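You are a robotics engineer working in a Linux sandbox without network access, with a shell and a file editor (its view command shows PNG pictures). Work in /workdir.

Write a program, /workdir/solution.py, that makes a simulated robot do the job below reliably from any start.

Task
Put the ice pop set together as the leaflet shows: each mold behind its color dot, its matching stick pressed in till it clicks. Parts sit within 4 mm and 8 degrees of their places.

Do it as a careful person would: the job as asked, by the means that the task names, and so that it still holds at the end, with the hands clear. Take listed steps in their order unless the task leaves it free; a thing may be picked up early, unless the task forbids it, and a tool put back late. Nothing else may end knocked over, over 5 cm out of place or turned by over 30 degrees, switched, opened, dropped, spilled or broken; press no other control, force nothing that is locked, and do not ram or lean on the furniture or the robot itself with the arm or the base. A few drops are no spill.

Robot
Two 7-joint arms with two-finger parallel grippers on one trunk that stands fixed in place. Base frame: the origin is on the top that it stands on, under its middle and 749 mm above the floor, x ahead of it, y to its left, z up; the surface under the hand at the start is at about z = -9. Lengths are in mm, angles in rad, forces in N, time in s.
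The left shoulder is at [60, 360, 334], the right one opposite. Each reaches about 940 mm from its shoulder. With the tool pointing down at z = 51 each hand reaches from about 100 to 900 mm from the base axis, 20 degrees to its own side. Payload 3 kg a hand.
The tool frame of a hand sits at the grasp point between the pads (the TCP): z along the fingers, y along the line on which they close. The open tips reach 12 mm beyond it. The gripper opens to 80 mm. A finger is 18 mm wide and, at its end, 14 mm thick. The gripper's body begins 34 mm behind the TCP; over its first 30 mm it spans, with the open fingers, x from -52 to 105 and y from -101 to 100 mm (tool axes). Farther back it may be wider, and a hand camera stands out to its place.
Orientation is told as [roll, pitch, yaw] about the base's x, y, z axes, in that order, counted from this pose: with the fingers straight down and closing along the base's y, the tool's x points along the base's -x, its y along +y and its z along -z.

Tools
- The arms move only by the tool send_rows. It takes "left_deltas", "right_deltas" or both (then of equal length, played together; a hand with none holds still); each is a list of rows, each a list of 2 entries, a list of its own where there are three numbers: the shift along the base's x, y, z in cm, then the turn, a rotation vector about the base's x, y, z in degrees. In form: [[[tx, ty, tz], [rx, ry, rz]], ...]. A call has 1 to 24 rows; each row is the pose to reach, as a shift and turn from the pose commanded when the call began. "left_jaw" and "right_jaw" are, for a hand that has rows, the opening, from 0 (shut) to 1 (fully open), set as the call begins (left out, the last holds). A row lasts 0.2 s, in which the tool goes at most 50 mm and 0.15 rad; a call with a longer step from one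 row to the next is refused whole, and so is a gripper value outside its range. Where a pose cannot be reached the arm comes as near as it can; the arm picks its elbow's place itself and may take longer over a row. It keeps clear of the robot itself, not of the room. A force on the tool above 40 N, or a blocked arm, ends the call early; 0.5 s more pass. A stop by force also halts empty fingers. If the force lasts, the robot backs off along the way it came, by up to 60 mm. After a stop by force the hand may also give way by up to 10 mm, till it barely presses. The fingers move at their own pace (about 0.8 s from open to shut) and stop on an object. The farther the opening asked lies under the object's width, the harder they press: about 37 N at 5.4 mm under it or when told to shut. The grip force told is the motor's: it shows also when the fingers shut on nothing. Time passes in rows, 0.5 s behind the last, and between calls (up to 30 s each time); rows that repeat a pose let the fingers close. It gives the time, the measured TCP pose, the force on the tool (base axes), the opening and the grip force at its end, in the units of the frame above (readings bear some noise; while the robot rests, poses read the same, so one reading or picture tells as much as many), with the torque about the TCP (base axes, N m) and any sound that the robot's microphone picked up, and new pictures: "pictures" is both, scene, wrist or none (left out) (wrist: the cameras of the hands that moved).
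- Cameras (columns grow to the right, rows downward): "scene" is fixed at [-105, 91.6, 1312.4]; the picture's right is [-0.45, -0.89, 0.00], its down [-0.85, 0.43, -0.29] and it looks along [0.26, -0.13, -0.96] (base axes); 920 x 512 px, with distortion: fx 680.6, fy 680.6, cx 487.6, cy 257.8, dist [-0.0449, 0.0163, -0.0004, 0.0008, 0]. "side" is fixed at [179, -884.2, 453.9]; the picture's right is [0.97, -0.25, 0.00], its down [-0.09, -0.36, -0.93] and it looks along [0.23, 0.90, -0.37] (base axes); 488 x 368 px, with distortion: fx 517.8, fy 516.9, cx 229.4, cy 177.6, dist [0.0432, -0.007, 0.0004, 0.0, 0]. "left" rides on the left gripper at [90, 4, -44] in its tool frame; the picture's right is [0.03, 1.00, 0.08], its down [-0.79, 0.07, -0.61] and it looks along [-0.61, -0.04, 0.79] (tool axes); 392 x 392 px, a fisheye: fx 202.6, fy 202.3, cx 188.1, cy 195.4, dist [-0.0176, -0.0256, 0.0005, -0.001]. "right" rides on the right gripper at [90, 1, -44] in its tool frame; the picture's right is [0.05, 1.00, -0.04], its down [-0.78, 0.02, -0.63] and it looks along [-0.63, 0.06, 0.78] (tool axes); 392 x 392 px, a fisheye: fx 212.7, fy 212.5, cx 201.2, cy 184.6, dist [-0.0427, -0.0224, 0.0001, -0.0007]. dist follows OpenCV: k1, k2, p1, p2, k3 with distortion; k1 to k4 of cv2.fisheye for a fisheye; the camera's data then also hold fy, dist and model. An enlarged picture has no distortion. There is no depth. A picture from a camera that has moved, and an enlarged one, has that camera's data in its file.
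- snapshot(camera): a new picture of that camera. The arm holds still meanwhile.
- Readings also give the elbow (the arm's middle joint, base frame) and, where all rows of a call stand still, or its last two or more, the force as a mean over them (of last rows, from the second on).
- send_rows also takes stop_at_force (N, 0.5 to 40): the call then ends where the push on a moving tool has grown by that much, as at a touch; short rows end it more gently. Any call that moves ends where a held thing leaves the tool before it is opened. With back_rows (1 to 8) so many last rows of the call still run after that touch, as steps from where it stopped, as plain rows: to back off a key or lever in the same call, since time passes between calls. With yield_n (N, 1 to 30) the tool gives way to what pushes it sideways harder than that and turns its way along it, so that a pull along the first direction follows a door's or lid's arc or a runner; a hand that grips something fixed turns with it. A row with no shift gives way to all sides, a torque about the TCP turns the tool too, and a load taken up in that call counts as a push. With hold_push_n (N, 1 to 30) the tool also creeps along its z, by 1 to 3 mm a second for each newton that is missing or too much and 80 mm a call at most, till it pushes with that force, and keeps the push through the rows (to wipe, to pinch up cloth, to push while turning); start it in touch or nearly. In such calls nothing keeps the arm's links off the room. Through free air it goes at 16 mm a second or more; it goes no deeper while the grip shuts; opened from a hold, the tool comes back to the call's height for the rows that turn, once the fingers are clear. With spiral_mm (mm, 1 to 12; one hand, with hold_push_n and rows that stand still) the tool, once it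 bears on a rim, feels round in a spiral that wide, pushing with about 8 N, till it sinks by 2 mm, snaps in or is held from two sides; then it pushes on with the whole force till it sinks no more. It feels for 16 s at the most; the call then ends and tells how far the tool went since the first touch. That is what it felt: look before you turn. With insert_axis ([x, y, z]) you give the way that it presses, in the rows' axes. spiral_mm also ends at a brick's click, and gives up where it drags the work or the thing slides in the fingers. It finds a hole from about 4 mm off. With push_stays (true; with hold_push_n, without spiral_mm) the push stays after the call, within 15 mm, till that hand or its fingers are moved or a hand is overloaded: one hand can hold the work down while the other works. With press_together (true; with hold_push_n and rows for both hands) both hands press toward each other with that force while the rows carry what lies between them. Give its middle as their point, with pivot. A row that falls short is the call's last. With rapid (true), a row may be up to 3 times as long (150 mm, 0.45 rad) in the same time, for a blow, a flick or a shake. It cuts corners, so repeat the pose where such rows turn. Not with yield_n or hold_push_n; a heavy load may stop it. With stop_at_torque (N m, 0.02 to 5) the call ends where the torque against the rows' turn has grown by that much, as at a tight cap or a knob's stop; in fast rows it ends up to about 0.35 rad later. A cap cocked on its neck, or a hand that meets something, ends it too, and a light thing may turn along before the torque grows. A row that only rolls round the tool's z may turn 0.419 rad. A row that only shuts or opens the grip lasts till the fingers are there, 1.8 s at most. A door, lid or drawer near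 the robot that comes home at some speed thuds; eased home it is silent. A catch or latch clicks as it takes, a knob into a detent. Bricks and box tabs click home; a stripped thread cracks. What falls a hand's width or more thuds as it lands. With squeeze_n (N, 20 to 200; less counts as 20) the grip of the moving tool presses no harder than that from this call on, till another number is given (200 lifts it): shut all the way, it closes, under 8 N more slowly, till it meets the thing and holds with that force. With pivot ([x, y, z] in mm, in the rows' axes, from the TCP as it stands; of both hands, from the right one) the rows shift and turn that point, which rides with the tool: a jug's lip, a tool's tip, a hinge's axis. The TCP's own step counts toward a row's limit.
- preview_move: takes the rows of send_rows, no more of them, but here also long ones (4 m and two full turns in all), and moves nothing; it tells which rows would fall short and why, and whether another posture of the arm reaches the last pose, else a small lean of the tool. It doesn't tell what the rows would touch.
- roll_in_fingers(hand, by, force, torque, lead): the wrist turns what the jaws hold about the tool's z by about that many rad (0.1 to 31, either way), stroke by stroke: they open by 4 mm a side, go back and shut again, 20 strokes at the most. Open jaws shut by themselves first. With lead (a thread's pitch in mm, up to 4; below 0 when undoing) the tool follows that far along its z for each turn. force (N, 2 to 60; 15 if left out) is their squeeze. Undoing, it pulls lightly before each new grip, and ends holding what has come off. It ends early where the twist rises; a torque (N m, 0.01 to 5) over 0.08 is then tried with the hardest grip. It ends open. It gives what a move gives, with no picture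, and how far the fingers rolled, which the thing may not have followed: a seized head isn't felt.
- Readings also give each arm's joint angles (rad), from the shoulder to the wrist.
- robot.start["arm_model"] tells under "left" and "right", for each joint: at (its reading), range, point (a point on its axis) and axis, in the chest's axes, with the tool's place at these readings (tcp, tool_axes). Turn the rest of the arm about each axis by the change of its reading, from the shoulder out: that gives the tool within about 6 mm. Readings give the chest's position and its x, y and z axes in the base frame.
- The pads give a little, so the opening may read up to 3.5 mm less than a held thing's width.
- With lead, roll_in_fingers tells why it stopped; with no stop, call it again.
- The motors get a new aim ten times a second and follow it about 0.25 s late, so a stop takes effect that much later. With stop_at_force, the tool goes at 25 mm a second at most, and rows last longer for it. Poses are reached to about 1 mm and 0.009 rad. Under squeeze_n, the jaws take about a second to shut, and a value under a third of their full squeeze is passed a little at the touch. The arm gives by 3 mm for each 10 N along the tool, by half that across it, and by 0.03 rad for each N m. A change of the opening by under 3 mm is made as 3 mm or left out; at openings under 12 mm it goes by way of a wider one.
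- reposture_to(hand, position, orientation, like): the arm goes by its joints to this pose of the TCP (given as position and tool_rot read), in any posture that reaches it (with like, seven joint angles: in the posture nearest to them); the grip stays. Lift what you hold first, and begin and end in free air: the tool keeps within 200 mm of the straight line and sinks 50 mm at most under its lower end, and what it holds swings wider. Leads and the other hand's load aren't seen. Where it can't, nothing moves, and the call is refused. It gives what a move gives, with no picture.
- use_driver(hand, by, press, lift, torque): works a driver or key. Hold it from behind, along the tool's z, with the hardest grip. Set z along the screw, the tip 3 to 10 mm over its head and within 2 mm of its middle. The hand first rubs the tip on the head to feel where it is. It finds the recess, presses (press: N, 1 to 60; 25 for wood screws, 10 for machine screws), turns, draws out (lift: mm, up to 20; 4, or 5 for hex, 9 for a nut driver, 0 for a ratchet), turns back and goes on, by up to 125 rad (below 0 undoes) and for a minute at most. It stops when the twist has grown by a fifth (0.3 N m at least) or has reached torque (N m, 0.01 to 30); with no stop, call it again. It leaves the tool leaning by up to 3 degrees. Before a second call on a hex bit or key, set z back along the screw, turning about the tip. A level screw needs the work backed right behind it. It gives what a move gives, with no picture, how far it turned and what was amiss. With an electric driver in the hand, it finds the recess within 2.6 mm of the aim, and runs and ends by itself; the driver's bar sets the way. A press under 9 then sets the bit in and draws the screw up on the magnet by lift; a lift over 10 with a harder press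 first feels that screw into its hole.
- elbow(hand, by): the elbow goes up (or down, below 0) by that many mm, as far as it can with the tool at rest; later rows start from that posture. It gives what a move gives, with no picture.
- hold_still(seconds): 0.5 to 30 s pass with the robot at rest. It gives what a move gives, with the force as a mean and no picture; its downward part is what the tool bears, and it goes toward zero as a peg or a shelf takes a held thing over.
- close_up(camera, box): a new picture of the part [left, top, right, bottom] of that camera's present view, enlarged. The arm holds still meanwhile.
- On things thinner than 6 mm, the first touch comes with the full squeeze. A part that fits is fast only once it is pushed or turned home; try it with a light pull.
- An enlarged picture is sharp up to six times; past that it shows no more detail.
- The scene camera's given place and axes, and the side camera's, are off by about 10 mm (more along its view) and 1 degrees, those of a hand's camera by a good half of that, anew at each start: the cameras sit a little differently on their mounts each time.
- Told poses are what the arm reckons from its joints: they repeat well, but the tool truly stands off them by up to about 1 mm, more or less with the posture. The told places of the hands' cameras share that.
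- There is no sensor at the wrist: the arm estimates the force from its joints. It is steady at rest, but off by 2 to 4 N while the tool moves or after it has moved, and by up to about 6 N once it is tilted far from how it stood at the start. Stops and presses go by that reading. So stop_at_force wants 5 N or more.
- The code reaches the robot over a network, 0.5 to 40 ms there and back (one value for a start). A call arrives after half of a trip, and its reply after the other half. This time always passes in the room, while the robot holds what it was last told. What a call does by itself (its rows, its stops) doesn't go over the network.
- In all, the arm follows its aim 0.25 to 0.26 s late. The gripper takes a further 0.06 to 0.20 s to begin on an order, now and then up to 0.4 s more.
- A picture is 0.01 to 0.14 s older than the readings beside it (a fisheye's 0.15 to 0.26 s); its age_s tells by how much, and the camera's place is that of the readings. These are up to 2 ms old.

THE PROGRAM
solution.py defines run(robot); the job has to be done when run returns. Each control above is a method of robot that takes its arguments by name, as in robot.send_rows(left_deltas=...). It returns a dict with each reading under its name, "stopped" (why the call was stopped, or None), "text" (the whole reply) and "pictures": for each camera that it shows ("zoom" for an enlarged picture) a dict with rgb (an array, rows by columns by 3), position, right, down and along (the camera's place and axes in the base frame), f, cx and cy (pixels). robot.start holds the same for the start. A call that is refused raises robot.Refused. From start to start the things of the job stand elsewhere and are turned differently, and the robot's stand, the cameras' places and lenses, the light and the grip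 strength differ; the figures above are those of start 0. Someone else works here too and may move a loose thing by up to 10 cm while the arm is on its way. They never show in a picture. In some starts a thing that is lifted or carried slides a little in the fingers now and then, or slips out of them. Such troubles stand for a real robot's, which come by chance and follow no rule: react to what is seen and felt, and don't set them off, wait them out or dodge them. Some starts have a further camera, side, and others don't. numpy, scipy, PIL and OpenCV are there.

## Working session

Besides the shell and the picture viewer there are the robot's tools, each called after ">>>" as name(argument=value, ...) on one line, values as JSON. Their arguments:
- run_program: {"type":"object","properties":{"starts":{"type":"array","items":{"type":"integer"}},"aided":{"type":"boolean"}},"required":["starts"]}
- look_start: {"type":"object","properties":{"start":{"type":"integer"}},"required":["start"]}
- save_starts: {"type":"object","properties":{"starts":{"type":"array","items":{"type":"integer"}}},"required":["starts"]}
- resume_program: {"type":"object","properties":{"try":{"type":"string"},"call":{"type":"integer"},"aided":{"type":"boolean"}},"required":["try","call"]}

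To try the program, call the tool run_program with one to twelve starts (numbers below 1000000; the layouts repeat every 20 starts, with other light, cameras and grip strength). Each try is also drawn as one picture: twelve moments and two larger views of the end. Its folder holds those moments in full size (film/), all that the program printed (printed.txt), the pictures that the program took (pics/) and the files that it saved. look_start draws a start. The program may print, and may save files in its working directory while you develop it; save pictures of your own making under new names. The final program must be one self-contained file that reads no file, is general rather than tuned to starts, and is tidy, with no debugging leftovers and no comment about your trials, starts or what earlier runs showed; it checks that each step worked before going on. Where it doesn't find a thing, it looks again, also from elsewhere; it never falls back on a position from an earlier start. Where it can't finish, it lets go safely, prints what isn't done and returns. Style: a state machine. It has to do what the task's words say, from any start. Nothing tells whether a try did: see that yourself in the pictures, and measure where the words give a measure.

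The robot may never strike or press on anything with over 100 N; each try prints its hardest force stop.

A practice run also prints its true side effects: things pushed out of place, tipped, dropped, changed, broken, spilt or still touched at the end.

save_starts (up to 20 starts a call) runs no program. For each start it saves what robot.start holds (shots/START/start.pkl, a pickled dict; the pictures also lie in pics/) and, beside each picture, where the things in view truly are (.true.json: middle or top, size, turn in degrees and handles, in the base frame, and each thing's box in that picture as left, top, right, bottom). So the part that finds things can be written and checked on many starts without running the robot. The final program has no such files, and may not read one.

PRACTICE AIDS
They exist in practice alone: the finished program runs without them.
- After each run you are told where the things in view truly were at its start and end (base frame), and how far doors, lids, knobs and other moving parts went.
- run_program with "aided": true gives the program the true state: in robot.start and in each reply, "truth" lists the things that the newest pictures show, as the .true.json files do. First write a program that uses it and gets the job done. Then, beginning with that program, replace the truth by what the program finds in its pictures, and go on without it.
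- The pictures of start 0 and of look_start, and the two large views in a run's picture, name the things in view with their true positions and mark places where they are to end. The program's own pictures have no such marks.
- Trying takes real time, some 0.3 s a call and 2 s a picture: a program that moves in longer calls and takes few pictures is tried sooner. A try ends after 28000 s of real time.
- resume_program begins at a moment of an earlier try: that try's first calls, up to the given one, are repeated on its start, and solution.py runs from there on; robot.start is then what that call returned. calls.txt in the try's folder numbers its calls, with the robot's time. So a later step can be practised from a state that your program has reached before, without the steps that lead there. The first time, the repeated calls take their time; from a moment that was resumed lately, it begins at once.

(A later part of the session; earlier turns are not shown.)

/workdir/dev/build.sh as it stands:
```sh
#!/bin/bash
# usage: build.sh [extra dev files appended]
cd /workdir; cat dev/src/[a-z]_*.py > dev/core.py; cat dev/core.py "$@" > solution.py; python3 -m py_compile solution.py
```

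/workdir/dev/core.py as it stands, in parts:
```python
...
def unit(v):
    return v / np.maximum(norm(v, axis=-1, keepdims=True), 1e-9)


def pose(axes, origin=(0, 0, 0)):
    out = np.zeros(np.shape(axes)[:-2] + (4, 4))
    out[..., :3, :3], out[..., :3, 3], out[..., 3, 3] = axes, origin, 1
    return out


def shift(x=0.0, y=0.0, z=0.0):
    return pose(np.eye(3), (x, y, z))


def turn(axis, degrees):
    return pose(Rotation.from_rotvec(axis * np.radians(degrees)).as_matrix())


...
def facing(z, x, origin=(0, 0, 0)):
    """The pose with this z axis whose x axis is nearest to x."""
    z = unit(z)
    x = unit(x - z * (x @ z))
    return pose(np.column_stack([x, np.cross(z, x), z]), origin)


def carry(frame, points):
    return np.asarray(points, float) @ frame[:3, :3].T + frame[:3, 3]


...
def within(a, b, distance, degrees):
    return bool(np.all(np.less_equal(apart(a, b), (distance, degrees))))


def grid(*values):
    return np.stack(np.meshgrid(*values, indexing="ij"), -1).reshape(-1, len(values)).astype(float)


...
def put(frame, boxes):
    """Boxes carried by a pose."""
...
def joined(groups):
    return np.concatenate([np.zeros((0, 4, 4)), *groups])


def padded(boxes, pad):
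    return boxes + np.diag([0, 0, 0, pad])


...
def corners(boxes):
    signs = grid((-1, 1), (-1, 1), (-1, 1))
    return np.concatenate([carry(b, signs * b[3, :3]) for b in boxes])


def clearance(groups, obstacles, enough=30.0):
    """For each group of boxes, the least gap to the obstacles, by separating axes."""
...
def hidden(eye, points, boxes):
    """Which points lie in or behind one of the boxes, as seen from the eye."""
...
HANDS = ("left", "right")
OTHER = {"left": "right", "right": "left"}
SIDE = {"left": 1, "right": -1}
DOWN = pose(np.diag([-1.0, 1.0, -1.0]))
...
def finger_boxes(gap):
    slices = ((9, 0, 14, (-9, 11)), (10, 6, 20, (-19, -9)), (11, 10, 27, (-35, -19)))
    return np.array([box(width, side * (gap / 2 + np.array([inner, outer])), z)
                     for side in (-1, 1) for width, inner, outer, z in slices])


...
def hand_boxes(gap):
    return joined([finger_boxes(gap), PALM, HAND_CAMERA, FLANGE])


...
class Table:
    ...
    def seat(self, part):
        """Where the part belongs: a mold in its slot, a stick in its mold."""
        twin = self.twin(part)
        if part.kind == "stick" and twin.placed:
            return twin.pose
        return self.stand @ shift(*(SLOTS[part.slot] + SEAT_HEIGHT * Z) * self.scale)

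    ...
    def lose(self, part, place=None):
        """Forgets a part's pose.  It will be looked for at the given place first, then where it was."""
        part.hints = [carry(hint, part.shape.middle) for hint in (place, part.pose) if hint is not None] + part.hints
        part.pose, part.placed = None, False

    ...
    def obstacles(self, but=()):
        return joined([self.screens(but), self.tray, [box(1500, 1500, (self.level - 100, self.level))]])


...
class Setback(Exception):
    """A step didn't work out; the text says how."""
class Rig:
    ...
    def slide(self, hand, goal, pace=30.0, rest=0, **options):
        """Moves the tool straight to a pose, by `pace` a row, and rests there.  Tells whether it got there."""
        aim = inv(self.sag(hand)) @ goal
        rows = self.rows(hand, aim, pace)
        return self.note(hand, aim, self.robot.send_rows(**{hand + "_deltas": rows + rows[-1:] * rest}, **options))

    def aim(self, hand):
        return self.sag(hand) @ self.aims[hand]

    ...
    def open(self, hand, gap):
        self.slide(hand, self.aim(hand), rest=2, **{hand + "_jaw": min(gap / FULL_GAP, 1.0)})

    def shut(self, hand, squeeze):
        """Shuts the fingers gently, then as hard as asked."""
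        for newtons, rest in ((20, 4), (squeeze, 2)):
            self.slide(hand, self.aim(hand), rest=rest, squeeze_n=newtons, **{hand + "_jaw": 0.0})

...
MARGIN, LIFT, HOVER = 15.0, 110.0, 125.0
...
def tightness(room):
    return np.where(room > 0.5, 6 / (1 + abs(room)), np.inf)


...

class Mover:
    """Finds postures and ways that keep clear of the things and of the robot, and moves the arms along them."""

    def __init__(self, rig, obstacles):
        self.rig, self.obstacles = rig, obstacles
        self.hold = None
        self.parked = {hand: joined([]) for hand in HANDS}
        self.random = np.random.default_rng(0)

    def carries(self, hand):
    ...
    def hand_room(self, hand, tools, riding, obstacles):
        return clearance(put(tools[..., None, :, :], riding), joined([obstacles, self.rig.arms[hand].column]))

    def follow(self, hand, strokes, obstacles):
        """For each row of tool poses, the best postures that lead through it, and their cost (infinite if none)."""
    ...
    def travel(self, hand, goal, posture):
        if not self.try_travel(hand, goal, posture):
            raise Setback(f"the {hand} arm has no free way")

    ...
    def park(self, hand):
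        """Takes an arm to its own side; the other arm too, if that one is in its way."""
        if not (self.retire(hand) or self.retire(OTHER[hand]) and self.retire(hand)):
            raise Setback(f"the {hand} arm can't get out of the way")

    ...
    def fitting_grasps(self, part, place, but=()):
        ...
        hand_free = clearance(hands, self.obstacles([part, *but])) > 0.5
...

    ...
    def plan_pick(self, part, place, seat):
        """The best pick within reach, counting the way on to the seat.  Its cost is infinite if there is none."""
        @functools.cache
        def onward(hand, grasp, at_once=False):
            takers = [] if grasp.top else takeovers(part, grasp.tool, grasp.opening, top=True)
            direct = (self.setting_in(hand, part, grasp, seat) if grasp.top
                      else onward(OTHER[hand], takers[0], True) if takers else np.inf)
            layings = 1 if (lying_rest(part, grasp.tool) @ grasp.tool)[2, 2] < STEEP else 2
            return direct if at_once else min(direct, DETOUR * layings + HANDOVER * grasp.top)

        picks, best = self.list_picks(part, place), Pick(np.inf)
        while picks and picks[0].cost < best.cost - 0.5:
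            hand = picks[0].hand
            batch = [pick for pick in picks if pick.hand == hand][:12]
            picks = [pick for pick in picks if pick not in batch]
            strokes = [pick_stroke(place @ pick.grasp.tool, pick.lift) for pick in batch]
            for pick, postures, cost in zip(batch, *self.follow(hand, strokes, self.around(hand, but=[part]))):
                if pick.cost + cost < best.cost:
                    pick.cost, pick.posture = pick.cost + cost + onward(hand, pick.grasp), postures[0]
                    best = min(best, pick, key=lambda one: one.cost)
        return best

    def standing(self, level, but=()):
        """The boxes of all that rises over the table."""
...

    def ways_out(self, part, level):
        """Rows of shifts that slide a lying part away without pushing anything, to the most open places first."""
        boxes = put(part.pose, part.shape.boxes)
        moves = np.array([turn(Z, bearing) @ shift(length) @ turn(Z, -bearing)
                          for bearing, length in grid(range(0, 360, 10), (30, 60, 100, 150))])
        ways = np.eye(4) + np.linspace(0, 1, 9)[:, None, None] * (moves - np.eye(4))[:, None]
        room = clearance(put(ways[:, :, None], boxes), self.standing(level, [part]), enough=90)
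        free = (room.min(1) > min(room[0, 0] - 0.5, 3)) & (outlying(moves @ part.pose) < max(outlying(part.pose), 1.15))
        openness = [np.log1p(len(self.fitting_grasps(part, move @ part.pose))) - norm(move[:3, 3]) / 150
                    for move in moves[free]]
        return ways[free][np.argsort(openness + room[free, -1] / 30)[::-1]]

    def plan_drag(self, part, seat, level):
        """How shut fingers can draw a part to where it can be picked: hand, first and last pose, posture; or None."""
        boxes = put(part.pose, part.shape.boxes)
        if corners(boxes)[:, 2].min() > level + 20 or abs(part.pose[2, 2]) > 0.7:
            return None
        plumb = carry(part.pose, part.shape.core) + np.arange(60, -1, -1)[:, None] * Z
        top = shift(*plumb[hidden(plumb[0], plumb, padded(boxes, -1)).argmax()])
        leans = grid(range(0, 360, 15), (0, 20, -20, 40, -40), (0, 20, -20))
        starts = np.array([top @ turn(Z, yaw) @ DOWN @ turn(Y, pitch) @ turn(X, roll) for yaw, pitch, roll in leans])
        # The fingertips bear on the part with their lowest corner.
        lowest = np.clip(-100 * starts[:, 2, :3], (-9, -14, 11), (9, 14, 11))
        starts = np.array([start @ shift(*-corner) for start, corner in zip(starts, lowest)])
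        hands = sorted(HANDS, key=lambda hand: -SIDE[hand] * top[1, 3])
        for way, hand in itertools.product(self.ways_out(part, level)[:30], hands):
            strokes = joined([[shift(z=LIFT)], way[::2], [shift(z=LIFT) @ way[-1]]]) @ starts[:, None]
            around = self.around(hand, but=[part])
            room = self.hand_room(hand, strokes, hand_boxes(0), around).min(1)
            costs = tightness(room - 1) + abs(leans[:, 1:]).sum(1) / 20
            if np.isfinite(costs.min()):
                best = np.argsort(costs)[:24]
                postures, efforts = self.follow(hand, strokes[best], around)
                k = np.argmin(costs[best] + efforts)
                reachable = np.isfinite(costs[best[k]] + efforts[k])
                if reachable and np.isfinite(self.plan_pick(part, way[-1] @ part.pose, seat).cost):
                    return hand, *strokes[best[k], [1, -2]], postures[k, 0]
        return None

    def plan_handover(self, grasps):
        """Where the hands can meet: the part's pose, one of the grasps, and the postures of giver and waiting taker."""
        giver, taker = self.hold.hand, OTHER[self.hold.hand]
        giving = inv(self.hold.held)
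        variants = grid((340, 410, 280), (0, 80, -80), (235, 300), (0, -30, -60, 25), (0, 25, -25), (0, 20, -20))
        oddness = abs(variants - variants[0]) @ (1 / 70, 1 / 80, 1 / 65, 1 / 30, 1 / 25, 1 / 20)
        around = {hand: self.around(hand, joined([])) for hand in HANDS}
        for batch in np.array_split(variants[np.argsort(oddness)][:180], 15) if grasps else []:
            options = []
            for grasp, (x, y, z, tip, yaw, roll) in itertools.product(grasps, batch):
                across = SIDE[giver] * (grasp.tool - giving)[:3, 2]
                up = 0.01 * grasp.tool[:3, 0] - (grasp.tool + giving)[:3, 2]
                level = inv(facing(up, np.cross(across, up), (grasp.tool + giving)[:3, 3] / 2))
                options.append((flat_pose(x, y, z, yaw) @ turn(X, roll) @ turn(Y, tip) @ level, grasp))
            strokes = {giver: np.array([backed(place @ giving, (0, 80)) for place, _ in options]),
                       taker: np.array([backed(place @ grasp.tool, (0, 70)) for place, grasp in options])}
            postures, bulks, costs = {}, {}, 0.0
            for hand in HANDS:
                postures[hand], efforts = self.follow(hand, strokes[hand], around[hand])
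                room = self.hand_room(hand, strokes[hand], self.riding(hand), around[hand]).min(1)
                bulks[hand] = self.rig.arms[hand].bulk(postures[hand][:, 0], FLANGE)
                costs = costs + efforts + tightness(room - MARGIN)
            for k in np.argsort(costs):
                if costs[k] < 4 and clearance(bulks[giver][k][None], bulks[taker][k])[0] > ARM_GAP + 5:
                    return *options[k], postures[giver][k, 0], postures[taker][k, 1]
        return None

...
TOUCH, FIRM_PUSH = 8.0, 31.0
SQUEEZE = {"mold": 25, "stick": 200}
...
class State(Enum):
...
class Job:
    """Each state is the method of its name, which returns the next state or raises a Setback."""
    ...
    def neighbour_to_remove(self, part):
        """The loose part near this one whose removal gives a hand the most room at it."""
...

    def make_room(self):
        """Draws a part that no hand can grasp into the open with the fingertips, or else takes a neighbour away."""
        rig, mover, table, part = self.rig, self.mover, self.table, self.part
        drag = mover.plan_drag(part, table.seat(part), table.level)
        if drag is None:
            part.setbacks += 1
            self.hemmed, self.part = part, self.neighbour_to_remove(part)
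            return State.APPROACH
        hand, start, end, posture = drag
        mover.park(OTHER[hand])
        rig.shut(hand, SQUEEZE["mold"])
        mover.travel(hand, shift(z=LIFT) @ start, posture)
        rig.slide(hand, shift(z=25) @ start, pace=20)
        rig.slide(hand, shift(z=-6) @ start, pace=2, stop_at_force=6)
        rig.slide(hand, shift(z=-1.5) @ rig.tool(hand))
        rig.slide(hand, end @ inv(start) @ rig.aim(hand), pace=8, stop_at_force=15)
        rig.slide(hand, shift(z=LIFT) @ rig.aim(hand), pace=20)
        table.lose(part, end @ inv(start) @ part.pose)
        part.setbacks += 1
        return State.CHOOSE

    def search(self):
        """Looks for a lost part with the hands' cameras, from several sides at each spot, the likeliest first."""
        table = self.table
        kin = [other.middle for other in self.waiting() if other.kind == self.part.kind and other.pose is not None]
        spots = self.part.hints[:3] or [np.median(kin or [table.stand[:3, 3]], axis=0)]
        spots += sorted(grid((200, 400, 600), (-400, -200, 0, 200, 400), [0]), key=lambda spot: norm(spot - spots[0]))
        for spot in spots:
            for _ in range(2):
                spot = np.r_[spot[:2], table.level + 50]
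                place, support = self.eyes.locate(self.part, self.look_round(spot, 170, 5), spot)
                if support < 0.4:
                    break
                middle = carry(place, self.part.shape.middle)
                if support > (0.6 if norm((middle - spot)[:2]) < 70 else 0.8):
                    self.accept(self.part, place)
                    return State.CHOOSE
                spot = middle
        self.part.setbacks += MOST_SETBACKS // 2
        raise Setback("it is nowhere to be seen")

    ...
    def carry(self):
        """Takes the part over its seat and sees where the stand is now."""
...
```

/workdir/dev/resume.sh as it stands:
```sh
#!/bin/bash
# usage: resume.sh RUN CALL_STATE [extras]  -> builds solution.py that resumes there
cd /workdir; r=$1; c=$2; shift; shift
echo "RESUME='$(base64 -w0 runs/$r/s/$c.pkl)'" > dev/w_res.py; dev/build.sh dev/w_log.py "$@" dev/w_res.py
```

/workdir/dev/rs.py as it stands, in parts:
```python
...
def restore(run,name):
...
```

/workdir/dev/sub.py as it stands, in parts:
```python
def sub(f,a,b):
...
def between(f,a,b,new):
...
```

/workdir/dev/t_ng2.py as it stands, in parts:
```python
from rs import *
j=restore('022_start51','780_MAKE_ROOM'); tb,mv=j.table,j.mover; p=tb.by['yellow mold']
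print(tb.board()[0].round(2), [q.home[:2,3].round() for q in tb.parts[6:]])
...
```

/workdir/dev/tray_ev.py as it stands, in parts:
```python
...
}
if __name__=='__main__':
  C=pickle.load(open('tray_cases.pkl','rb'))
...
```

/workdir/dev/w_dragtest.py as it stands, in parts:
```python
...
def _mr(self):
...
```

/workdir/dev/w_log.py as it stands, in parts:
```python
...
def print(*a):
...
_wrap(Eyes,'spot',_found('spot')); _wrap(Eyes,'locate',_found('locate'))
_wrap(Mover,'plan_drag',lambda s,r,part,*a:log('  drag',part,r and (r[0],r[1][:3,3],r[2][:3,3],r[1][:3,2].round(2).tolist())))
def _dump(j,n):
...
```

```bash
cd /workdir/dev; cp -r src src_031; grep -n "def facing" -A8 src/a_geometry.py; python - <<'E'
from sub import *
sub('i_plan.py','''class Mover:
''','''@functools.cache
def pushing_stances():
    """Poses of shut fingers that are to push a part from the origin along x, low or over the tray's rim, with costs."""
    stances = grid(range(32, 90, 7), (5, 16.5), range(0, 360, 30), (0, 20, -20, 40, -40), (0, 20, -20))
    tools = []
    for back, height, yaw, pitch, roll in stances:
        tool = turn(Z, yaw) @ DOWN @ turn(Y, pitch) @ turn(X, roll) @ shift(z=-8)
        tools.append(shift(-back, 0, height - corners(put(tool, finger_boxes(0)))[:, 2].min()) @ tool)
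    back, height, yaw, pitch, roll = abs(stances.T)
    return np.array(tools), back / 8 + (height + pitch + roll) / 20 + 2 * abs(np.sin(np.radians(yaw)))


class Mover:
''')
between('i_plan.py','    def plan_drag(','    def plan_handover(','''    def plan_push(self, part, seat, level):
        """How shut fingers can push a part to where it can be picked: hand, first and last pose, posture; or None."""
        if corners(put(part.pose, part.shape.boxes))[:, 2].min() > level + 20 or abs(part.pose[2, 2]) > 0.7:
            return None
        x, y, _ = carry(part.pose, part.shape.core)

        @functools.cache
        def behind(hand, heading):
            tools, costs = pushing_stances()
            tools = facing(Z, np.array(heading), (x, y, level)) @ tools
            costs = costs + tightness(self.hand_room(hand, tools, hand_boxes(0), self.around(hand)) - 1)
            best = np.argsort(costs)[:150]
            return tools[best], costs[best]

        hands = sorted(HANDS, key=lambda hand: -SIDE[hand] * y)
        for way, hand in itertools.product(self.ways_out(part, level), hands):
            starts, costs = behind(hand, tuple(unit(way[-1, :3, 3]).round(3)))
            if np.isfinite(costs[0]):
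                strokes = joined([[shift(z=LIFT)], way[::2], [shift(z=LIFT) @ way[-1]]]) @ starts[:, None]
                around = self.around(hand, but=[part])
                costs = costs + tightness(self.hand_room(hand, strokes, hand_boxes(0), around).min(1) - 1)
                best = np.argsort(costs)[:24]
                postures, efforts = self.follow(hand, strokes[best], around)
                k = np.argmin(costs[best] + efforts)
                reachable = np.isfinite(costs[best[k]] + efforts[k])
                if reachable and np.isfinite(self.plan_pick(part, way[-1] @ part.pose, seat).cost):
                    return hand, *strokes[best[k], [1, -2]], postures[k, 0]
        return None

''')
between('k_job.py','    def make_room(','    def search(','''    def make_room(self):
        """Pushes a part that no hand can grasp into the open, from its side, or else takes a neighbour away."""
        rig, mover, table, part = self.rig, self.mover, self.table, self.part
        part.setbacks += 1
        push = mover.plan_push(part, table.seat(part), table.level)
        if push is None:
            self.hemmed, self.part = part, self.neighbour_to_remove(part)
            return State.APPROACH
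        hand, start, end, posture = push
        mover.park(OTHER[hand])
        rig.shut(hand, SQUEEZE["mold"])
        mover.travel(hand, shift(z=LIFT) @ start, posture)
        rig.slide(hand, shift(z=55) @ start, pace=20)
        table.lose(part, end @ inv(start) @ part.pose)
        if not rig.slide(hand, start, pace=3, stop_at_force=6):
            rig.slide(hand, shift(z=2) @ rig.tool(hand))
        if not within(start, rig.tool(hand), 7, 5):
            raise Setback("the fingers didn't get down beside it")
        rig.slide(hand, end @ inv(start) @ rig.aim(hand), pace=4, stop_at_force=TOUCH)
        rig.slide(hand, shift(*5 * unit((start - end)[:3, 3])) @ rig.aim(hand))
        rig.slide(hand, shift(z=LIFT) @ rig.aim(hand), pace=20)
        return State.CHOOSE

''')
E
sed -i "s/'plan_drag'/'plan_push'/" w_log.py; ./build.sh; awk 'length>120' core.py
cat > push_ev.py <<'E'
from rs import *
import time,sys
np.set_printoptions(precision=1,suppress=True,linewidth=170)
C="021_start44/1154 021_start44/694 021_start51/897 021_start58/270 022_start42/699 022_start42/892 022_start43/1130 022_start43/417 022_start43/446 022_start43/522 022_start47/799 022_start49/1033 022_start51/702 025_start81/252 025_start83/282 027_start88/570 031_start105/331".split()
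src=open('src_031/i_plan.py').read(); import textwrap,core
exec(textwrap.dedent(src[src.index('    def plan_drag('):src.index('    def plan_handover(')]),vars(core)); Mover.plan_drag=core.plan_drag
if __name__=='__main__':
  for c in C[int(sys.argv[1])::2]:
    run,n=c.split('/')
    try: j=restore(run,n+'_MAKE_ROOM')
    except Exception as e: print(c,'EXC',e); continue
    p,t=j.part,j.table; t0=time.process_time()
    r=j.mover.plan_push(p,t.seat(p),t.level); dt=time.process_time()-t0; o=j.mover.plan_drag(p,t.seat(p),t.level)
    print(c,p,p.middle,'pick %.1f'%j.mover.plan_pick(p,p.pose,t.seat(p)).cost,'old',o is not None,'new %.0fs'%dt,r and (r[0],r[1][:3,3],(r[2]-r[1])[:3,3],r[1][:3,2]),flush=True)
E
export OMP_NUM_THREADS=1; (python push_ev.py 0 > e1.txt 2>&1 &  python push_ev.py 1 > e2.txt 2>&1; wait); cat e1.txt e2.txt | sed 's/array//g'
```

```text
55:def facing(z, x, origin=(0, 0, 0)):
56-    """The pose with this z axis whose x axis is nearest to x."""
57-    z = unit(z)
58-    x = unit(x - z * (x @ z))
59-    return pose(np.column_stack([x, np.cross(z, x), z]), origin)
60-
61-
62-def carry(frame, points):
63-    return np.asarray(points, float) @ frame[:3, :3].T + frame[:3, 3]
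021_start44/1154 purple stick [357.2 -88.6  25.2] pick inf old True new 64s None
021_start51/897 red mold [294.1 -94.3  42. ] pick inf old False new 0s None
022_start42/699 yellow stick [ 398.9 -409.    11. ] pick 16.9 old True new 5s ('right', ([ 399. , -361.4,   25. ]), ([ 17.4, -98.5,   0. ]), ([-0.3, -0.2, -0.9]))
022_start43/1130 blue stick [ 532.1 -129.9   15.6] pick inf old False new 0s None
022_start43/446 green mold [155.6  -4.5   5.6] pick inf old False new 10s None
022_start47/799 yellow stick [286.5 -57.9  27.5] pick 9.4 old True new 22s ('right', ([359.6, -37.6,  32.4]), ([-141. ,  -51.3,    0. ]), ([-0.4,  0.2, -0.9]))
022_start51/702 yellow mold [ 512.  -253.5    2.2] pick inf old True new 48s None
025_start83/282 red mold [149.6  23.    6.4] pick inf old True new 9s ('left', ([191.1, -21.1,  27.7]), ([-96.4, 114.9,   0. ]), ([-0.3, -0.4, -0.9]))
031_start105/331 blue mold [301.  266.7  11.9] pick inf old True new 11s ('left', ([273.4, 220.3,  25.2]), ([50. , 86.6,  0. ]), ([ 0.,  0., -1.]))
021_start44/694 red stick [262.2 -18.7  74.7] pick inf old False new 0s None
021_start58/270 yellow mold [304.4 -10.7  14.1] pick inf old True new 29s ('right', ([239. , -20.4,  28.7]), ([147.7,  26. ,   0. ]), ([ 0.1, -0.3, -0.9]))
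022_start42/892 orange stick [424.6 -66.5  11.3] pick 17.7 old True new 5s ('right', ([ 422.4, -107.6,   23.3]), ([ 0., 60.,  0.]), ([-0.3,  0.2, -0.9]))
022_start43/417 green mold [180.5  15.7  14.1] pick inf old True new 5s ('left', ([225.9,  56.9,  26.7]), ([-46. , -38.6,   0. ]), ([ 0.2, -0.3, -0.9]))
022_start43/522 green mold [154.9  -3.4   5.6] pick 22.1 old False new 11s None
022_start49/1033 purple mold [136.6 -29.3  44.9] pick inf old False new 0s None
025_start81/252 orange mold [233.4 257.5   7.5] pick inf old True new 8s ('left', ([179.3, 273.9,  26.6]), ([ 28.2, -10.3,  -0. ]), ([-0.5,  0.5, -0.7]))
027_start88/570 yellow stick [ 230.1 -102.1   13.3] pick inf old True new 43s None
```

```bash
cd /workdir/dev; cat > push_pl.py <<'E'
from push_ev import *
ims=[]
for c in ("021_start44/1154","022_start51/702","027_start88/570"):
    run,n=c.split('/'); j=restore(run,n+'_MAKE_ROOM'); p,t,m=j.part,j.table,j.mover
    im=np.full((500,500,3),255,'u1'); c0=p.middle
    def dr(bs,col):
        for b in bs:
            q=corners([b])[:,:2]-c0[:2]; px=np.c_[250-q[:,1]*1.2,250-q[:,0]*1.2].astype(np.int32)
            cv2.polylines(im,[cv2.convexHull(px)],True,col,1)
    dr(m.standing(t.level,[p]),(0,0,0)); dr(put(p.pose,p.shape.boxes),(0,0,255))
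    W=m.ways_out(p,t.level); x,y,_=carry(p.pose,p.shape.core); seen={}
    for w in W:
        d=w[-1,:3,3]; cv2.circle(im,(int(250-d[1]*1.2),int(250-d[0]*1.2)),3,(255,0,0),-1)
        b=round(np.degrees(np.arctan2(d[1],d[0])))
        if b not in seen:
            tools=facing(Z,d,(x,y,t.level))@pushing_stances()[0]
            seen[b]=[int((clearance(put(tools[:,None],hand_boxes(0)),t.obstacles())>1.5).sum())]
        seen[b].append((round(norm(d)),len(m.fitting_grasps(p,w[-1]@p.pose))))
    print(c); [print('  ',b,*seen[b]) for b in sorted(seen)]
    ims.append(im)
cv2.imwrite('v.jpg',np.hstack(ims))
E
python push_pl.py
```

```text
021_start44/1154
   -170 14 (150, 20) (30, 0) (60, 0) (100, 0)
   -160 4 (60, 1) (30, 0)
   -150 0 (30, 1)
   -140 0 (30, 1)
   -130 0 (30, 0)
   -50 0 (30, 0)
   -40 0 (30, 4)
   -30 0 (30, 11)
   -20 0 (30, 31) (60, 38)
   -10 0 (60, 53) (30, 28) (100, 24)
   0 0 (60, 52) (30, 26) (100, 43)
   10 0 (30, 12)
   180 13 (30, 0)
022_start51/702
   -170 0 (30, 0)
   -160 0 (30, 0)
   -150 0 (30, 0)
   -140 0 (30, 0)
   -130 0 (30, 0)
   -120 0 (30, 0)
   -110 1 (30, 0) (60, 0)
   -100 2 (30, 0) (60, 0)
   -90 1 (30, 0) (60, 0) (100, 0)
   -80 9 (60, 0) (100, 0) (30, 0)
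   -70 4 (60, 0) (30, 0)
   -60 2 (60, 33) (30, 0)
   130 218 (30, 0)
   140 232 (30, 0)
   150 162 (30, 0)
   160 91 (30, 0)
   170 41 (30, 0)
   180 8 (30, 0)
027_start88/570
   -170 0 (100, 140) (150, 204)
   -160 0 (150, 204)
   -10 719 (30, 0) (60, 0) (100, 0) (150, 0)
   0 778 (30, 0) (60, 0)
   120 0 (30, 0)
   130 0 (30, 0)
   140 0 (30, 0)
   150 2 (100, 97) (60, 2) (30, 0)
   160 1 (100, 97) (60, 28) (30, 0)
   170 0 (100, 99)
   180 0 (100, 141) (150, 210)
```

View /workdir/dev/v.jpg

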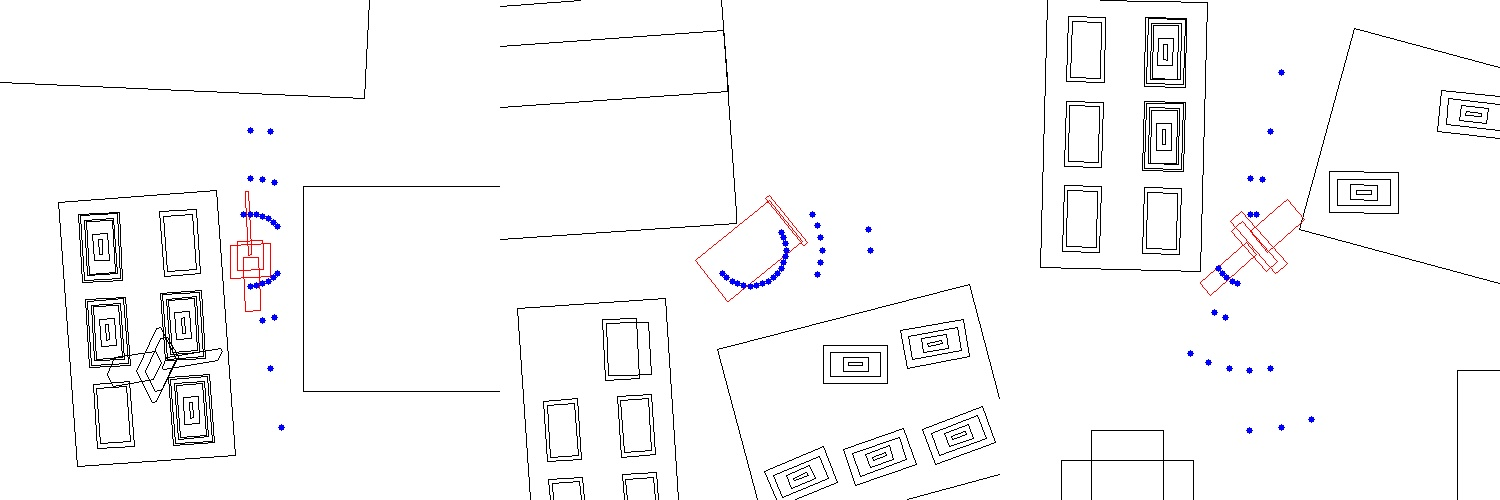

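```bash
cd /workdir/dev; python - <<'E'
from sub import *
between('i_plan.py','def pushing_stances(','class Mover:','''def pushing_stances():
    """Poses of shut fingers behind a part whose top is at the origin and that is to go along x, and their costs."""
    stances = grid(range(18, 80, 7), range(0, 360, 15), (0, 20, -20, 40, -40), (0, 20, -20))
    tools = []
    for back, yaw, pitch, roll in stances:
        tool = turn(Z, yaw) @ DOWN @ turn(Y, pitch) @ turn(X, roll) @ shift(z=-8)
        tools.append(shift(-back, 0, -8 - corners(put(tool, finger_boxes(0)))[:, 2].min()) @ tool)
    back, yaw, pitch, roll = abs(stances.T)
    return np.array(tools), back / 8 + (pitch + roll) / 20 + 2 * abs(np.sin(np.radians(yaw)))


''')
sub('i_plan.py','''        if corners(put(part.pose, part.shape.boxes))[:, 2].min() > level + 20 or abs(part.pose[2, 2]) > 0.7:
            return None
        x, y, _ = carry(part.pose, part.shape.core)
''','''        boxes = put(part.pose, part.shape.boxes)
        if corners(boxes)[:, 2].min() > level + 20 or abs(part.pose[2, 2]) > 0.7:
            return None
        plumb = carry(part.pose, part.shape.core) + np.arange(60, -1, -1)[:, None] * Z
        top = plumb[hidden(plumb[0], plumb, padded(boxes, -1)).argmax()]
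''')
sub('i_plan.py','(x, y, level)) @ tools','top) @ tools')
sub('i_plan.py','-SIDE[hand] * y)','-SIDE[hand] * top[1])')
E
./build.sh; awk 'length>120' core.py
export OMP_NUM_THREADS=1; (python push_ev.py 0 > e1.txt 2>&1 &  python push_ev.py 1 > e2.txt 2>&1; wait); cat e1.txt e2.txt | sed 's/array//g'
```

```text
021_start44/1154 purple stick [357.2 -88.6  25.2] pick inf old True new 7s ('right', ([311.9, -85.4,  51.3]), ([ 59.1, -10.4,   0. ]), ([-0.3,  0.4, -0.9]))
021_start51/897 red mold [294.1 -94.3  42. ] pick inf old False new 0s None
022_start42/699 yellow stick [ 398.9 -409.    11. ] pick 16.9 old True new 5s ('right', ([ 399.4, -362. ,   25.5]), ([ 17.4, -98.5,   0. ]), ([-0.3, -0.1, -0.9]))
022_start43/1130 blue stick [ 532.1 -129.9   15.6] pick inf old False new 0s None
022_start43/446 green mold [155.6  -4.5   5.6] pick inf old False new 10s None
022_start47/799 yellow stick [286.5 -57.9  27.5] pick 9.4 old True new 7s ('right', ([339.8, -18.3,  52.9]), ([-114.9,  -96.4,    0. ]), ([-0.4,  0.3, -0.9]))
022_start51/702 yellow mold [ 512.  -253.5    2.2] pick inf old True new 46s None
025_start83/282 red mold [149.6  23.    6.4] pick inf old True new 10s ('left', ([191.1, -21.1,  27.6]), ([-96.4, 114.9,   0. ]), ([-0.3, -0.4, -0.9]))
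031_start105/331 blue mold [301.  266.7  11.9] pick inf old True new 10s ('left', ([269.9, 217. ,  28.2]), ([50. , 86.6,  0. ]), ([-0. , -0.3, -0.9]))
021_start44/694 red stick [262.2 -18.7  74.7] pick inf old False new 0s None
021_start58/270 yellow mold [304.4 -10.7  14.1] pick inf old True new 27s ('right', ([239. , -20.4,  30.5]), ([147.7,  26. ,   0. ]), ([ 0.1, -0.3, -0.9]))
022_start42/892 orange stick [424.6 -66.5  11.3] pick 17.7 old True new 6s ('right', ([ 422.4, -107.6,   24.1]), ([ 0., 60.,  0.]), ([-0.3,  0.2, -0.9]))
022_start43/417 green mold [180.5  15.7  14.1] pick inf old True new 5s ('left', ([225.9,  56.9,  33.2]), ([-46. , -38.6,   0. ]), ([ 0.2, -0.3, -0.9]))
022_start43/522 green mold [154.9  -3.4   5.6] pick 22.1 old False new 10s None
022_start49/1033 purple mold [136.6 -29.3  44.9] pick inf old False new 0s None
025_start81/252 orange mold [233.4 257.5   7.5] pick inf old True new 7s ('left', ([185. , 284.9,  27.8]), ([ 26., -15.,   0.]), ([-0.6,  0.3, -0.7]))
027_start88/570 yellow stick [ 230.1 -102.1   13.3] pick inf old True new 47s None
```

```bash
cd /workdir; cat > dev/w_one.py <<'E'

_choose=Job.choose; _mr=Job.make_room; FORCED=0
def _m(self):
    _G.setdefault('one',self.part); _G['pushes']=_G.get('pushes',0)+1
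    return _mr(self)
def _c(self):
    p=_G['one']
    if p.placed: return State.FINISH
    if p.pose is not None and _G['pushes']<FORCED:
        self.part=p; p.setbacks=0; return State.MAKE_ROOM
    return _choose(self)
Job.choose=_c; Job.make_room=_m
E
echo "FORCED=12" > dev/w_f.py; dev/resume.sh 031_start105 331_MAKE_ROOM dev/w_one.py dev/w_f.py
```

```text
(no output)
```

>>> resume_program(try="031_start105", call=331, aided=true)

```text
start 105: the program ran to its end; ended at 1292 s after 357 calls; force stops 0; side effects: none; picture: runs/033_start105/film.png
truly, at the start (base frame, mm): ice pop stand middle [364.0, 92.0, 20.0], turned -74.0 degrees; red ice pop mold middle [301.0, 362.0, 12.0], turned 92.0 degrees; orange ice pop mold middle [410.0, 286.0, 12.0], turned 110.0 degrees; yellow ice pop mold middle [417.0, 381.0, 12.0], turned 102.0 degrees; green ice pop mold middle [419.0, 452.0, 12.0], turned -97.0 degrees; blue ice pop mold middle [303.0, 271.0, 12.0], turned 113.0 degrees; purple ice pop mold middle [299.0, 440.0, 12.0], turned 92.0 degrees; red ice pop stick middle [329.0, -159.0, 56.0], turned 83.0 degrees; orange ice pop stick middle [404.0, -94.0, 56.0], turned -89.0 degrees; yellow ice pop stick middle [405.0, -158.0, 56.0], turned -89.0 degrees; green ice pop stick middle [330.0, -224.0, 56.0], turned -89.0 degrees; blue ice pop stick middle [406.0, -222.0, 56.0], turned -89.0 degrees; purple ice pop stick middle [328.0, -95.0, 56.0], turned -89.0 degrees; leaflet middle [636.0, 94.0, 130.0], turned -88.0 degrees; mold tray middle [359.0, 364.0, 4.0], turned -88.0 degrees; bamboo drying board middle [367.0, -159.0, 28.0], turned -89.0 degrees
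truly, at the end (base frame, mm): ice pop stand middle [364.0, 92.0, 20.0], turned -74.0 degrees; red ice pop mold middle [376.0, 160.0, 42.0], turned 105.0 degrees; orange ice pop mold middle [392.0, 100.0, 42.0], turned 105.0 degrees; yellow ice pop mold middle [409.0, 40.0, 42.0], turned 105.0 degrees; green ice pop mold middle [319.0, 144.0, 42.0], turned 105.0 degrees; blue ice pop mold middle [335.0, 84.0, 42.0], turned 106.0 degrees; purple ice pop mold middle [352.0, 24.0, 42.0], turned 106.0 degrees; red ice pop stick middle [329.0, -159.0, 56.0], turned 83.0 degrees; orange ice pop stick middle [404.0, -94.0, 56.0], turned -89.0 degrees; yellow ice pop stick middle [405.0, -158.0, 56.0], turned -89.0 degrees; green ice pop stick middle [330.0, -224.0, 56.0], turned -89.0 degrees; blue ice pop stick middle [406.0, -222.0, 56.0], turned -89.0 degrees; purple ice pop stick middle [328.0, -95.0, 56.0], turned -89.0 degrees; mold tray middle [361.0, 364.0, 4.0], turned -89.0 degrees
0 setbacks; Not done: yellow stick, orange stick, red stick, purple stick, blue stick, green stick.
```

```bash
cd /workdir; grep "drag\|locate\|NOT REA\|PRINT" runs/033_start105/log.txt | sed 's/array//g' | cut -c1-190
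```

```text
 516.4   drag blue mold ('left', ([269.9, 217. ,  28.2]), ([319.9, 303.6,  28.2]), [-0.0, -0.34, -0.94])
 565.7     send left [313.2 291.3  28.2] off [ -6.6 -12.3  -0. ] gap 0.0 F [-0.1 -1.9  0.4] NOT REACHED stopped in row 17 (left hand): the force on the tool changed by as much as was asked; 
 593.1   locate blue mold [85, 86, 87, 88, 89] 0.97 0.97 [312.  322.2  13.1] ERR [-1.   0.2  1.1] tilt 86/86
 593.1   drag blue mold ('left', ([264.8, 283.4,  27. ]), ([310.8, 322. ,  27. ]), [0.0, 0.0, -1.0])
 653.9   locate blue mold [90, 91, 92, 93, 94] 0.95 0.95 [350.3 352.4  13. ] ERR [-0.7  0.4  1. ] tilt 86/86
 653.9   drag blue mold ('left', ([345. , 313.5,  31.1]), ([350.2, 343. ,  31.1]), [-0.34, 0.06, -0.94])
 707.3   locate blue mold [95, 96, 97, 98, 99] 0.94 0.94 [348.1 373.1  12.8] ERR [-0.9  1.1  0.8] tilt 87/86
 707.3   drag blue mold ('left', ([342.7, 412.1,  30.9]), ([348. , 382.6,  30.9]), [-0.34, -0.06, -0.94])
 737.1     send left [347.2 390.7  30.8] off [-1.1  8.2 -0.1] gap 0.0 F [ 0.1 -0.5 -0.1] NOT REACHED stopped in row 7 (left hand): the force on the tool changed by as much as was asked; the 
 760.9   locate blue mold [100, 101, 102, 103, 104] 0.95 0.95 [346.  359.6  12.8] ERR [-1.   0.6  0.8] tilt 87/86
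 760.9   drag blue mold ('left', ([334. , 322.1,  30.9]), ([344.3, 350.3,  30.9]), [-0.32, 0.12, -0.94])
 816.2   locate blue mold [105, 106, 107, 108, 109] 0.95 0.95 [346.3 380.6  12.8] ERR [-0.7  0.6  0.8] tilt 86/86
 816.2   drag blue mold ('left', ([331.9, 425. ,  30.9]), ([342.2, 396.8,  30.9]), [-0.32, -0.12, -0.94])
 869.5   locate blue mold [110, 111, 112, 113, 114] 0.96 0.96 [345.3 366.7  12.8] ERR [-0.7  0.7  0.8] tilt 86/86
 869.5   drag blue mold ('left', ([330.9, 411. ,  30.9]), ([341.2, 382.8,  30.9]), [-0.32, -0.12, -0.94])
 922.5   locate blue mold [115, 116, 117, 118, 119] 0.93 0.93 [344.6 352.6  13.2] ERR [-0.4  0.6  1.2] tilt 86/86
 922.5   drag blue mold ('left', ([332.6, 315. ,  31.2]), ([342.8, 343.2,  31.2]), [-0.32, 0.12, -0.94])
 977.1   locate blue mold [120, 121, 122, 123, 124] 0.94 0.94 [345.4 374.4  13.1] ERR [-0.6  1.4  1.1] tilt 86/86
 977.1   drag blue mold ('left', ([331. , 418.7,  31.1]), ([341.2, 390.5,  31.1]), [-0.32, -0.12, -0.94])
1032.6   locate blue mold [125, 126, 127, 128, 129] 0.96 0.96 [345.  360.6  12.9] ERR [-1.   0.6  0.9] tilt 86/86
1032.6   drag blue mold ('left', ([323.2, 319.5,  30.9]), ([338.2, 345.4,  30.9]), [-0.3, 0.17, -0.94])
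1084.9   locate blue mold [130, 131, 132, 133, 134] 0.96 0.96 [347.4 375.8  13. ] ERR [-0.6  0.8  1. ] tilt 87/86
1084.9   drag blue mold ('left', ([333. , 420.1,  31.1]), ([343.3, 391.9,  31.1]), [-0.32, -0.12, -0.94])
1139.4   locate blue mold [135, 136, 137, 138, 139] 0.96 0.96 [346.6 361.6  12.6] ERR [-0.4  0.6  0.6] tilt 86/86
1139.4   drag blue mold ('left', ([324.7, 320.5,  30.7]), ([339.7, 346.4,  30.7]), [-0.3, 0.17, -0.94])
1194.0   locate blue mold [140, 141, 142, 143, 144] 0.97 0.97 [348.7 376.4  13.3] ERR [-0.3  1.4  1.3] tilt 87/86
1291.6 PRINT Not done: yellow stick, orange stick, red stick, purple stick, blue stick, green stick.
```

```bash
cd /workdir/dev; python - <<'E'
from sub import *
sub('k_job.py',"rig.aim(hand), pace=4, stop_at_force=TOUCH)\n        rig.slide(hand, shift(*5","rig.aim(hand), pace=4, stop_at_force=12)\n        rig.slide(hand, shift(*5")
E
cd ..; dev/resume.sh 021_start58 270_MAKE_ROOM dev/w_one.py
```

```text
(no output)
```

>>> resume_program(try="021_start58", call=270, aided=true)

```text
start 58: the program ran to its end; ended at 542 s after 80 calls; force stops 0; side effects: none; picture: runs/034_start58/film.png
truly, at the start (base frame, mm): ice pop stand middle [310.0, -93.0, 22.0], turned 5.0 degrees; red ice pop mold middle [313.0, 226.0, 14.0], turned 88.0 degrees; orange ice pop mold middle [431.0, 129.0, 14.0], turned -87.0 degrees; yellow ice pop mold middle [428.0, 222.0, 14.0], turned -113.0 degrees; green ice pop mold middle [415.0, 299.0, 14.0], turned -93.0 degrees; blue ice pop mold middle [315.0, 137.0, 14.0], turned 89.0 degrees; purple ice pop mold middle [316.0, 303.0, 14.0], turned 88.0 degrees; red ice pop stick middle [401.0, -320.0, 60.0], turned 64.0 degrees; orange ice pop stick middle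 [383.0, -385.0, 60.0], turned 75.0 degrees; yellow ice pop stick middle [306.0, -364.0, 60.0], turned 58.0 degrees; green ice pop stick middle [324.0, -299.0, 60.0], turned -105.0 degrees; blue ice pop stick middle [419.0, -254.0, 60.0], turned 58.0 degrees; purple ice pop stick middle [342.0, -233.0, 60.0], turned 84.0 degrees; bamboo drying board middle [363.0, -309.0, 30.0], turned -105.0 degrees; leaflet middle [618.0, -112.0, 131.0], turned -91.0 degrees; mold tray middle [370.0, 224.0, 6.0], turned -92.0 degrees
truly, at the end (base frame, mm): ice pop stand middle [310.0, -93.0, 22.0], turned 5.0 degrees; red ice pop mold middle [242.0, -68.0, 45.0], turned -175.0 degrees; orange ice pop mold middle [307.0, -62.0, 45.0], turned 5.0 degrees; yellow ice pop mold middle [373.0, -56.0, 45.0], turned -175.0 degrees; green ice pop mold middle [415.0, 299.0, 14.0], turned -93.0 degrees; blue ice pop mold middle [316.0, 137.0, 14.0], turned 89.0 degrees; purple ice pop mold middle [316.0, 303.0, 14.0], turned 88.0 degrees; red ice pop stick middle [401.0, -320.0, 60.0], turned 64.0 degrees; orange ice pop stick middle [383.0, -385.0, 60.0], turned 75.0 degrees; yellow ice pop stick middle [306.0, -364.0, 60.0], turned 58.0 degrees; green ice pop stick middle [324.0, -299.0, 60.0], turned -105.0 degrees; blue ice pop stick middle [419.0, -254.0, 60.0], turned 58.0 degrees; purple ice pop stick middle [342.0, -233.0, 60.0], turned 84.0 degrees; bamboo drying board middle [363.0, -309.0, 30.0], turned -105.0 degrees
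0 setbacks; Not done: purple mold, blue mold, green mold, yellow stick, orange stick, red stick, purple stick, blue stick, green stick.
```

```bash
cd /workdir; dev/resume.sh 025_start81 252_MAKE_ROOM dev/w_one.py
```

```text
(no output)
```

>>> resume_program(try="025_start81", call=252, aided=true)

```text
start 81: the program ran to its end; ended at 528 s after 90 calls; force stops 0; side effects: none; picture: runs/035_start81/film.png
truly, at the start (base frame, mm): ice pop stand middle [262.0, 22.0, 17.0], turned -159.0 degrees; red ice pop mold middle [243.0, 327.0, 8.0], turned 85.0 degrees; orange ice pop mold middle [234.0, 256.0, 8.0], turned 84.0 degrees; yellow ice pop mold middle [370.0, 410.0, 8.0], turned 86.0 degrees; green ice pop mold middle [375.0, 310.0, 8.0], turned -137.0 degrees; blue ice pop mold middle [376.0, 227.0, 8.0], turned 93.0 degrees; purple ice pop mold middle [251.0, 409.0, 8.0], turned 85.0 degrees; red ice pop stick middle [221.0, -134.0, 55.0], turned 73.0 degrees; orange ice pop stick middle [283.0, -280.0, 55.0], turned -94.0 degrees; yellow ice pop stick middle [203.0, -270.0, 55.0], turned 83.0 degrees; green ice pop stick middle [212.0, -202.0, 55.0], turned 83.0 degrees; blue ice pop stick middle [300.0, -145.0, 55.0], turned -99.0 degrees; purple ice pop stick middle [291.0, -212.0, 55.0], turned -82.0 degrees; leaflet middle [524.0, 10.0, 125.0], turned -94.0 degrees; mold tray middle [304.0, 321.0, -1.0], turned -95.0 degrees; bamboo drying board middle [252.0, -207.0, 25.0], turned -97.0 degrees
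truly, at the end (base frame, mm): ice pop stand middle [262.0, 22.0, 17.0], turned -159.0 degrees; red ice pop mold middle [248.0, 326.0, 8.0], turned 85.0 degrees; orange ice pop mold middle [274.0, -7.0, 40.0], turned 21.0 degrees; yellow ice pop mold middle [212.0, -32.0, 40.0], turned 21.0 degrees; green ice pop mold middle [381.0, 310.0, 8.0], turned -137.0 degrees; blue ice pop mold middle [381.0, 227.0, 8.0], turned 93.0 degrees; purple ice pop mold middle [255.0, 408.0, 8.0], turned 85.0 degrees; red ice pop stick middle [221.0, -134.0, 55.0], turned 73.0 degrees; orange ice pop stick middle [283.0, -280.0, 55.0], turned -94.0 degrees; yellow ice pop stick middle [203.0, -270.0, 55.0], turned 83.0 degrees; green ice pop stick middle [212.0, -202.0, 55.0], turned 83.0 degrees; blue ice pop stick middle [300.0, -145.0, 55.0], turned -99.0 degrees; purple ice pop stick middle [291.0, -212.0, 55.0], turned -82.0 degrees
0 setbacks; Not done: red mold, purple mold, blue mold, green mold, yellow stick, orange stick, red stick, purple stick, blue stick, green stick.
```

```bash
cd /workdir; echo "FORCED=5" > dev/w_f.py; dev/resume.sh 022_start47 799_MAKE_ROOM dev/w_one.py dev/w_f.py
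```

```text
(no output)
```

>>> resume_program(try="022_start47", call=799, aided=true)

```text
start 47: the program ran to its end; ended at 1627 s after 241 calls; force stops 0; side effects: none; picture: runs/036_start47/film.png
truly, at the start (base frame, mm): ice pop stand middle [237.0, 27.0, 23.0], turned 23.0 degrees; red ice pop mold middle [227.0, 280.0, 14.0], turned 93.0 degrees; orange ice pop mold middle [232.0, 195.0, 14.0], turned -87.0 degrees; yellow ice pop mold middle [342.0, 218.0, 14.0], turned 115.0 degrees; green ice pop mold middle [335.0, 297.0, 14.0], turned -78.0 degrees; blue ice pop mold middle [332.0, 386.0, 14.0], turned -88.0 degrees; purple ice pop mold middle [221.0, 366.0, 14.0], turned 93.0 degrees; red ice pop stick middle [284.0, -192.0, 61.0], turned 94.0 degrees; orange ice pop stick middle [365.0, -186.0, 61.0], turned 94.0 degrees; yellow ice pop stick middle [375.0, -323.0, 61.0], turned 94.0 degrees; green ice pop stick middle [294.0, -329.0, 61.0], turned 94.0 degrees; blue ice pop stick middle [289.0, -261.0, 61.0], turned -75.0 degrees; purple ice pop stick middle [370.0, -255.0, 61.0], turned 94.0 degrees; bamboo drying board middle [330.0, -258.0, 31.0], turned -86.0 degrees; leaflet middle [565.0, 36.0, 131.0], turned -84.0 degrees; mold tray middle [290.0, 284.0, 5.0], turned -87.0 degrees
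truly, at the end (base frame, mm): ice pop stand middle [237.0, 27.0, 23.0], turned 23.0 degrees; red ice pop mold middle [163.0, 30.0, 46.0], turned 23.0 degrees; orange ice pop mold middle [224.0, 56.0, 46.0], turned -157.0 degrees; yellow ice pop mold middle [286.0, 81.0, 46.0], turned -157.0 degrees; green ice pop mold middle [188.0, -28.0, 46.0], turned 23.0 degrees; blue ice pop mold middle [250.0, -1.0, 46.0], turned 23.0 degrees; purple ice pop mold middle [312.0, 24.0, 46.0], turned 23.0 degrees; red ice pop stick middle [163.0, 30.0, 80.0], turned 23.0 degrees; orange ice pop stick middle [224.0, 56.0, 79.0], turned -158.0 degrees; yellow ice pop stick middle [286.0, 81.0, 80.0], turned -157.0 degrees; green ice pop stick middle [294.0, -329.0, 61.0], turned 94.0 degrees; blue ice pop stick middle [289.0, -261.0, 61.0], turned -75.0 degrees; purple ice pop stick middle [370.0, -255.0, 61.0], turned 94.0 degrees
0 setbacks; Not done: purple stick, blue stick, green stick.
```

```bash
cd /workdir; for r in runs/03[456]_*; do echo $r; grep "drag\|locate\|NOT REA\|PRINT" $r/log.txt | sed 's/array//g' | cut -c1-190; done
```

```text
runs/034_start58
 385.8   drag yellow mold ('right', ([239. , -20.4,  30.5]), ([386.7,   5.7,  30.5]), [0.06, -0.34, -0.94])
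 464.1   locate yellow mold [69, 70, 71, 72, 73] 0.98 0.98 [421.1  16.9  10.9] ERR [ 0.1 -0.1  0.9] tilt 86/86
 542.0 PRINT Not done: purple mold, blue mold, green mold, yellow stick, orange stick, red stick, purple stick, blue stick, green stick.
runs/035_start81
 370.2   drag orange mold ('left', ([185. , 284.9,  27.8]), ([211. , 269.9,  27.8]), [-0.6, 0.34, -0.72])
 440.6   locate orange mold [67, 68, 69, 70, 71] 0.82 0.82 [249.6 248.8   7.1] ERR [-0.4  0.8 -0.9] tilt 85/86
 528.1 PRINT Not done: red mold, purple mold, blue mold, green mold, yellow stick, orange stick, red stick, purple stick, blue stick, green stick.
runs/036_start47
1192.6   drag yellow stick ('right', ([339.8, -18.3,  52.9]), ([ 224.9, -114.7,   52.9]), [-0.39, 0.26, -0.88])
1285.2   locate yellow stick [184, 185, 186, 187, 188] 0.85 0.85 [298.2 -98.1  16.9] ERR [-0.8 -0.1 -0.1] tilt 106/106
1285.2   drag yellow stick ('right', ([ 250.7, -109.5,   29.7]), ([344.6, -75.3,  29.7]), [0.2, -0.28, -0.94])
1345.7   locate yellow stick [189, 190, 191, 192, 193] 0.94 0.94 [379.2 -70.4  16.7] ERR [-0.8 -0.4 -0.3] tilt 106/106
1345.7   drag yellow stick ('right', ([339.6, -92.7,  29.6]), ([385.6, -54.1,  29.6]), [0.06, -0.34, -0.94])
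1405.6   locate yellow stick [194, 195, 196, 197, 198] 0.92 0.92 [406.2 -33.   16.9] ERR [-0.8  0.  -0.1] tilt 106/106
1405.6   drag yellow stick ('right', ([416.7,  -1.4,  27.3]), ([401.7, -27.4,  27.3]), [0.0, 0.0, -1.0])
1465.8   locate yellow stick [199, 200, 201, 202, 203] 0.93 0.92 [398.9 -48.   17. ] ERR [-0.1 -0.  -0. ] tilt 106/106
1465.8   drag yellow stick ('right', ([374.3,  -7.2,  27.4]), ([384.5, -35.4,  27.4]), [0.0, 0.0, -1.0])
1526.9   locate yellow stick [204, 205, 206, 207, 208] 0.92 0.92 [405.1 -68.8  16.9] ERR [-0.9  0.2 -0.1] tilt 106/106
1598.2     send left [288.   81.9 135.3] off [ 0.4 -0.  21.6] gap 12.0 F [ 0.6 -1.1  1.4] NOT REACHED stopped in row 7 (left hand): the force on the tool changed by as much as was asked; the
1626.9 PRINT Not done: purple stick, blue stick, green stick.
```

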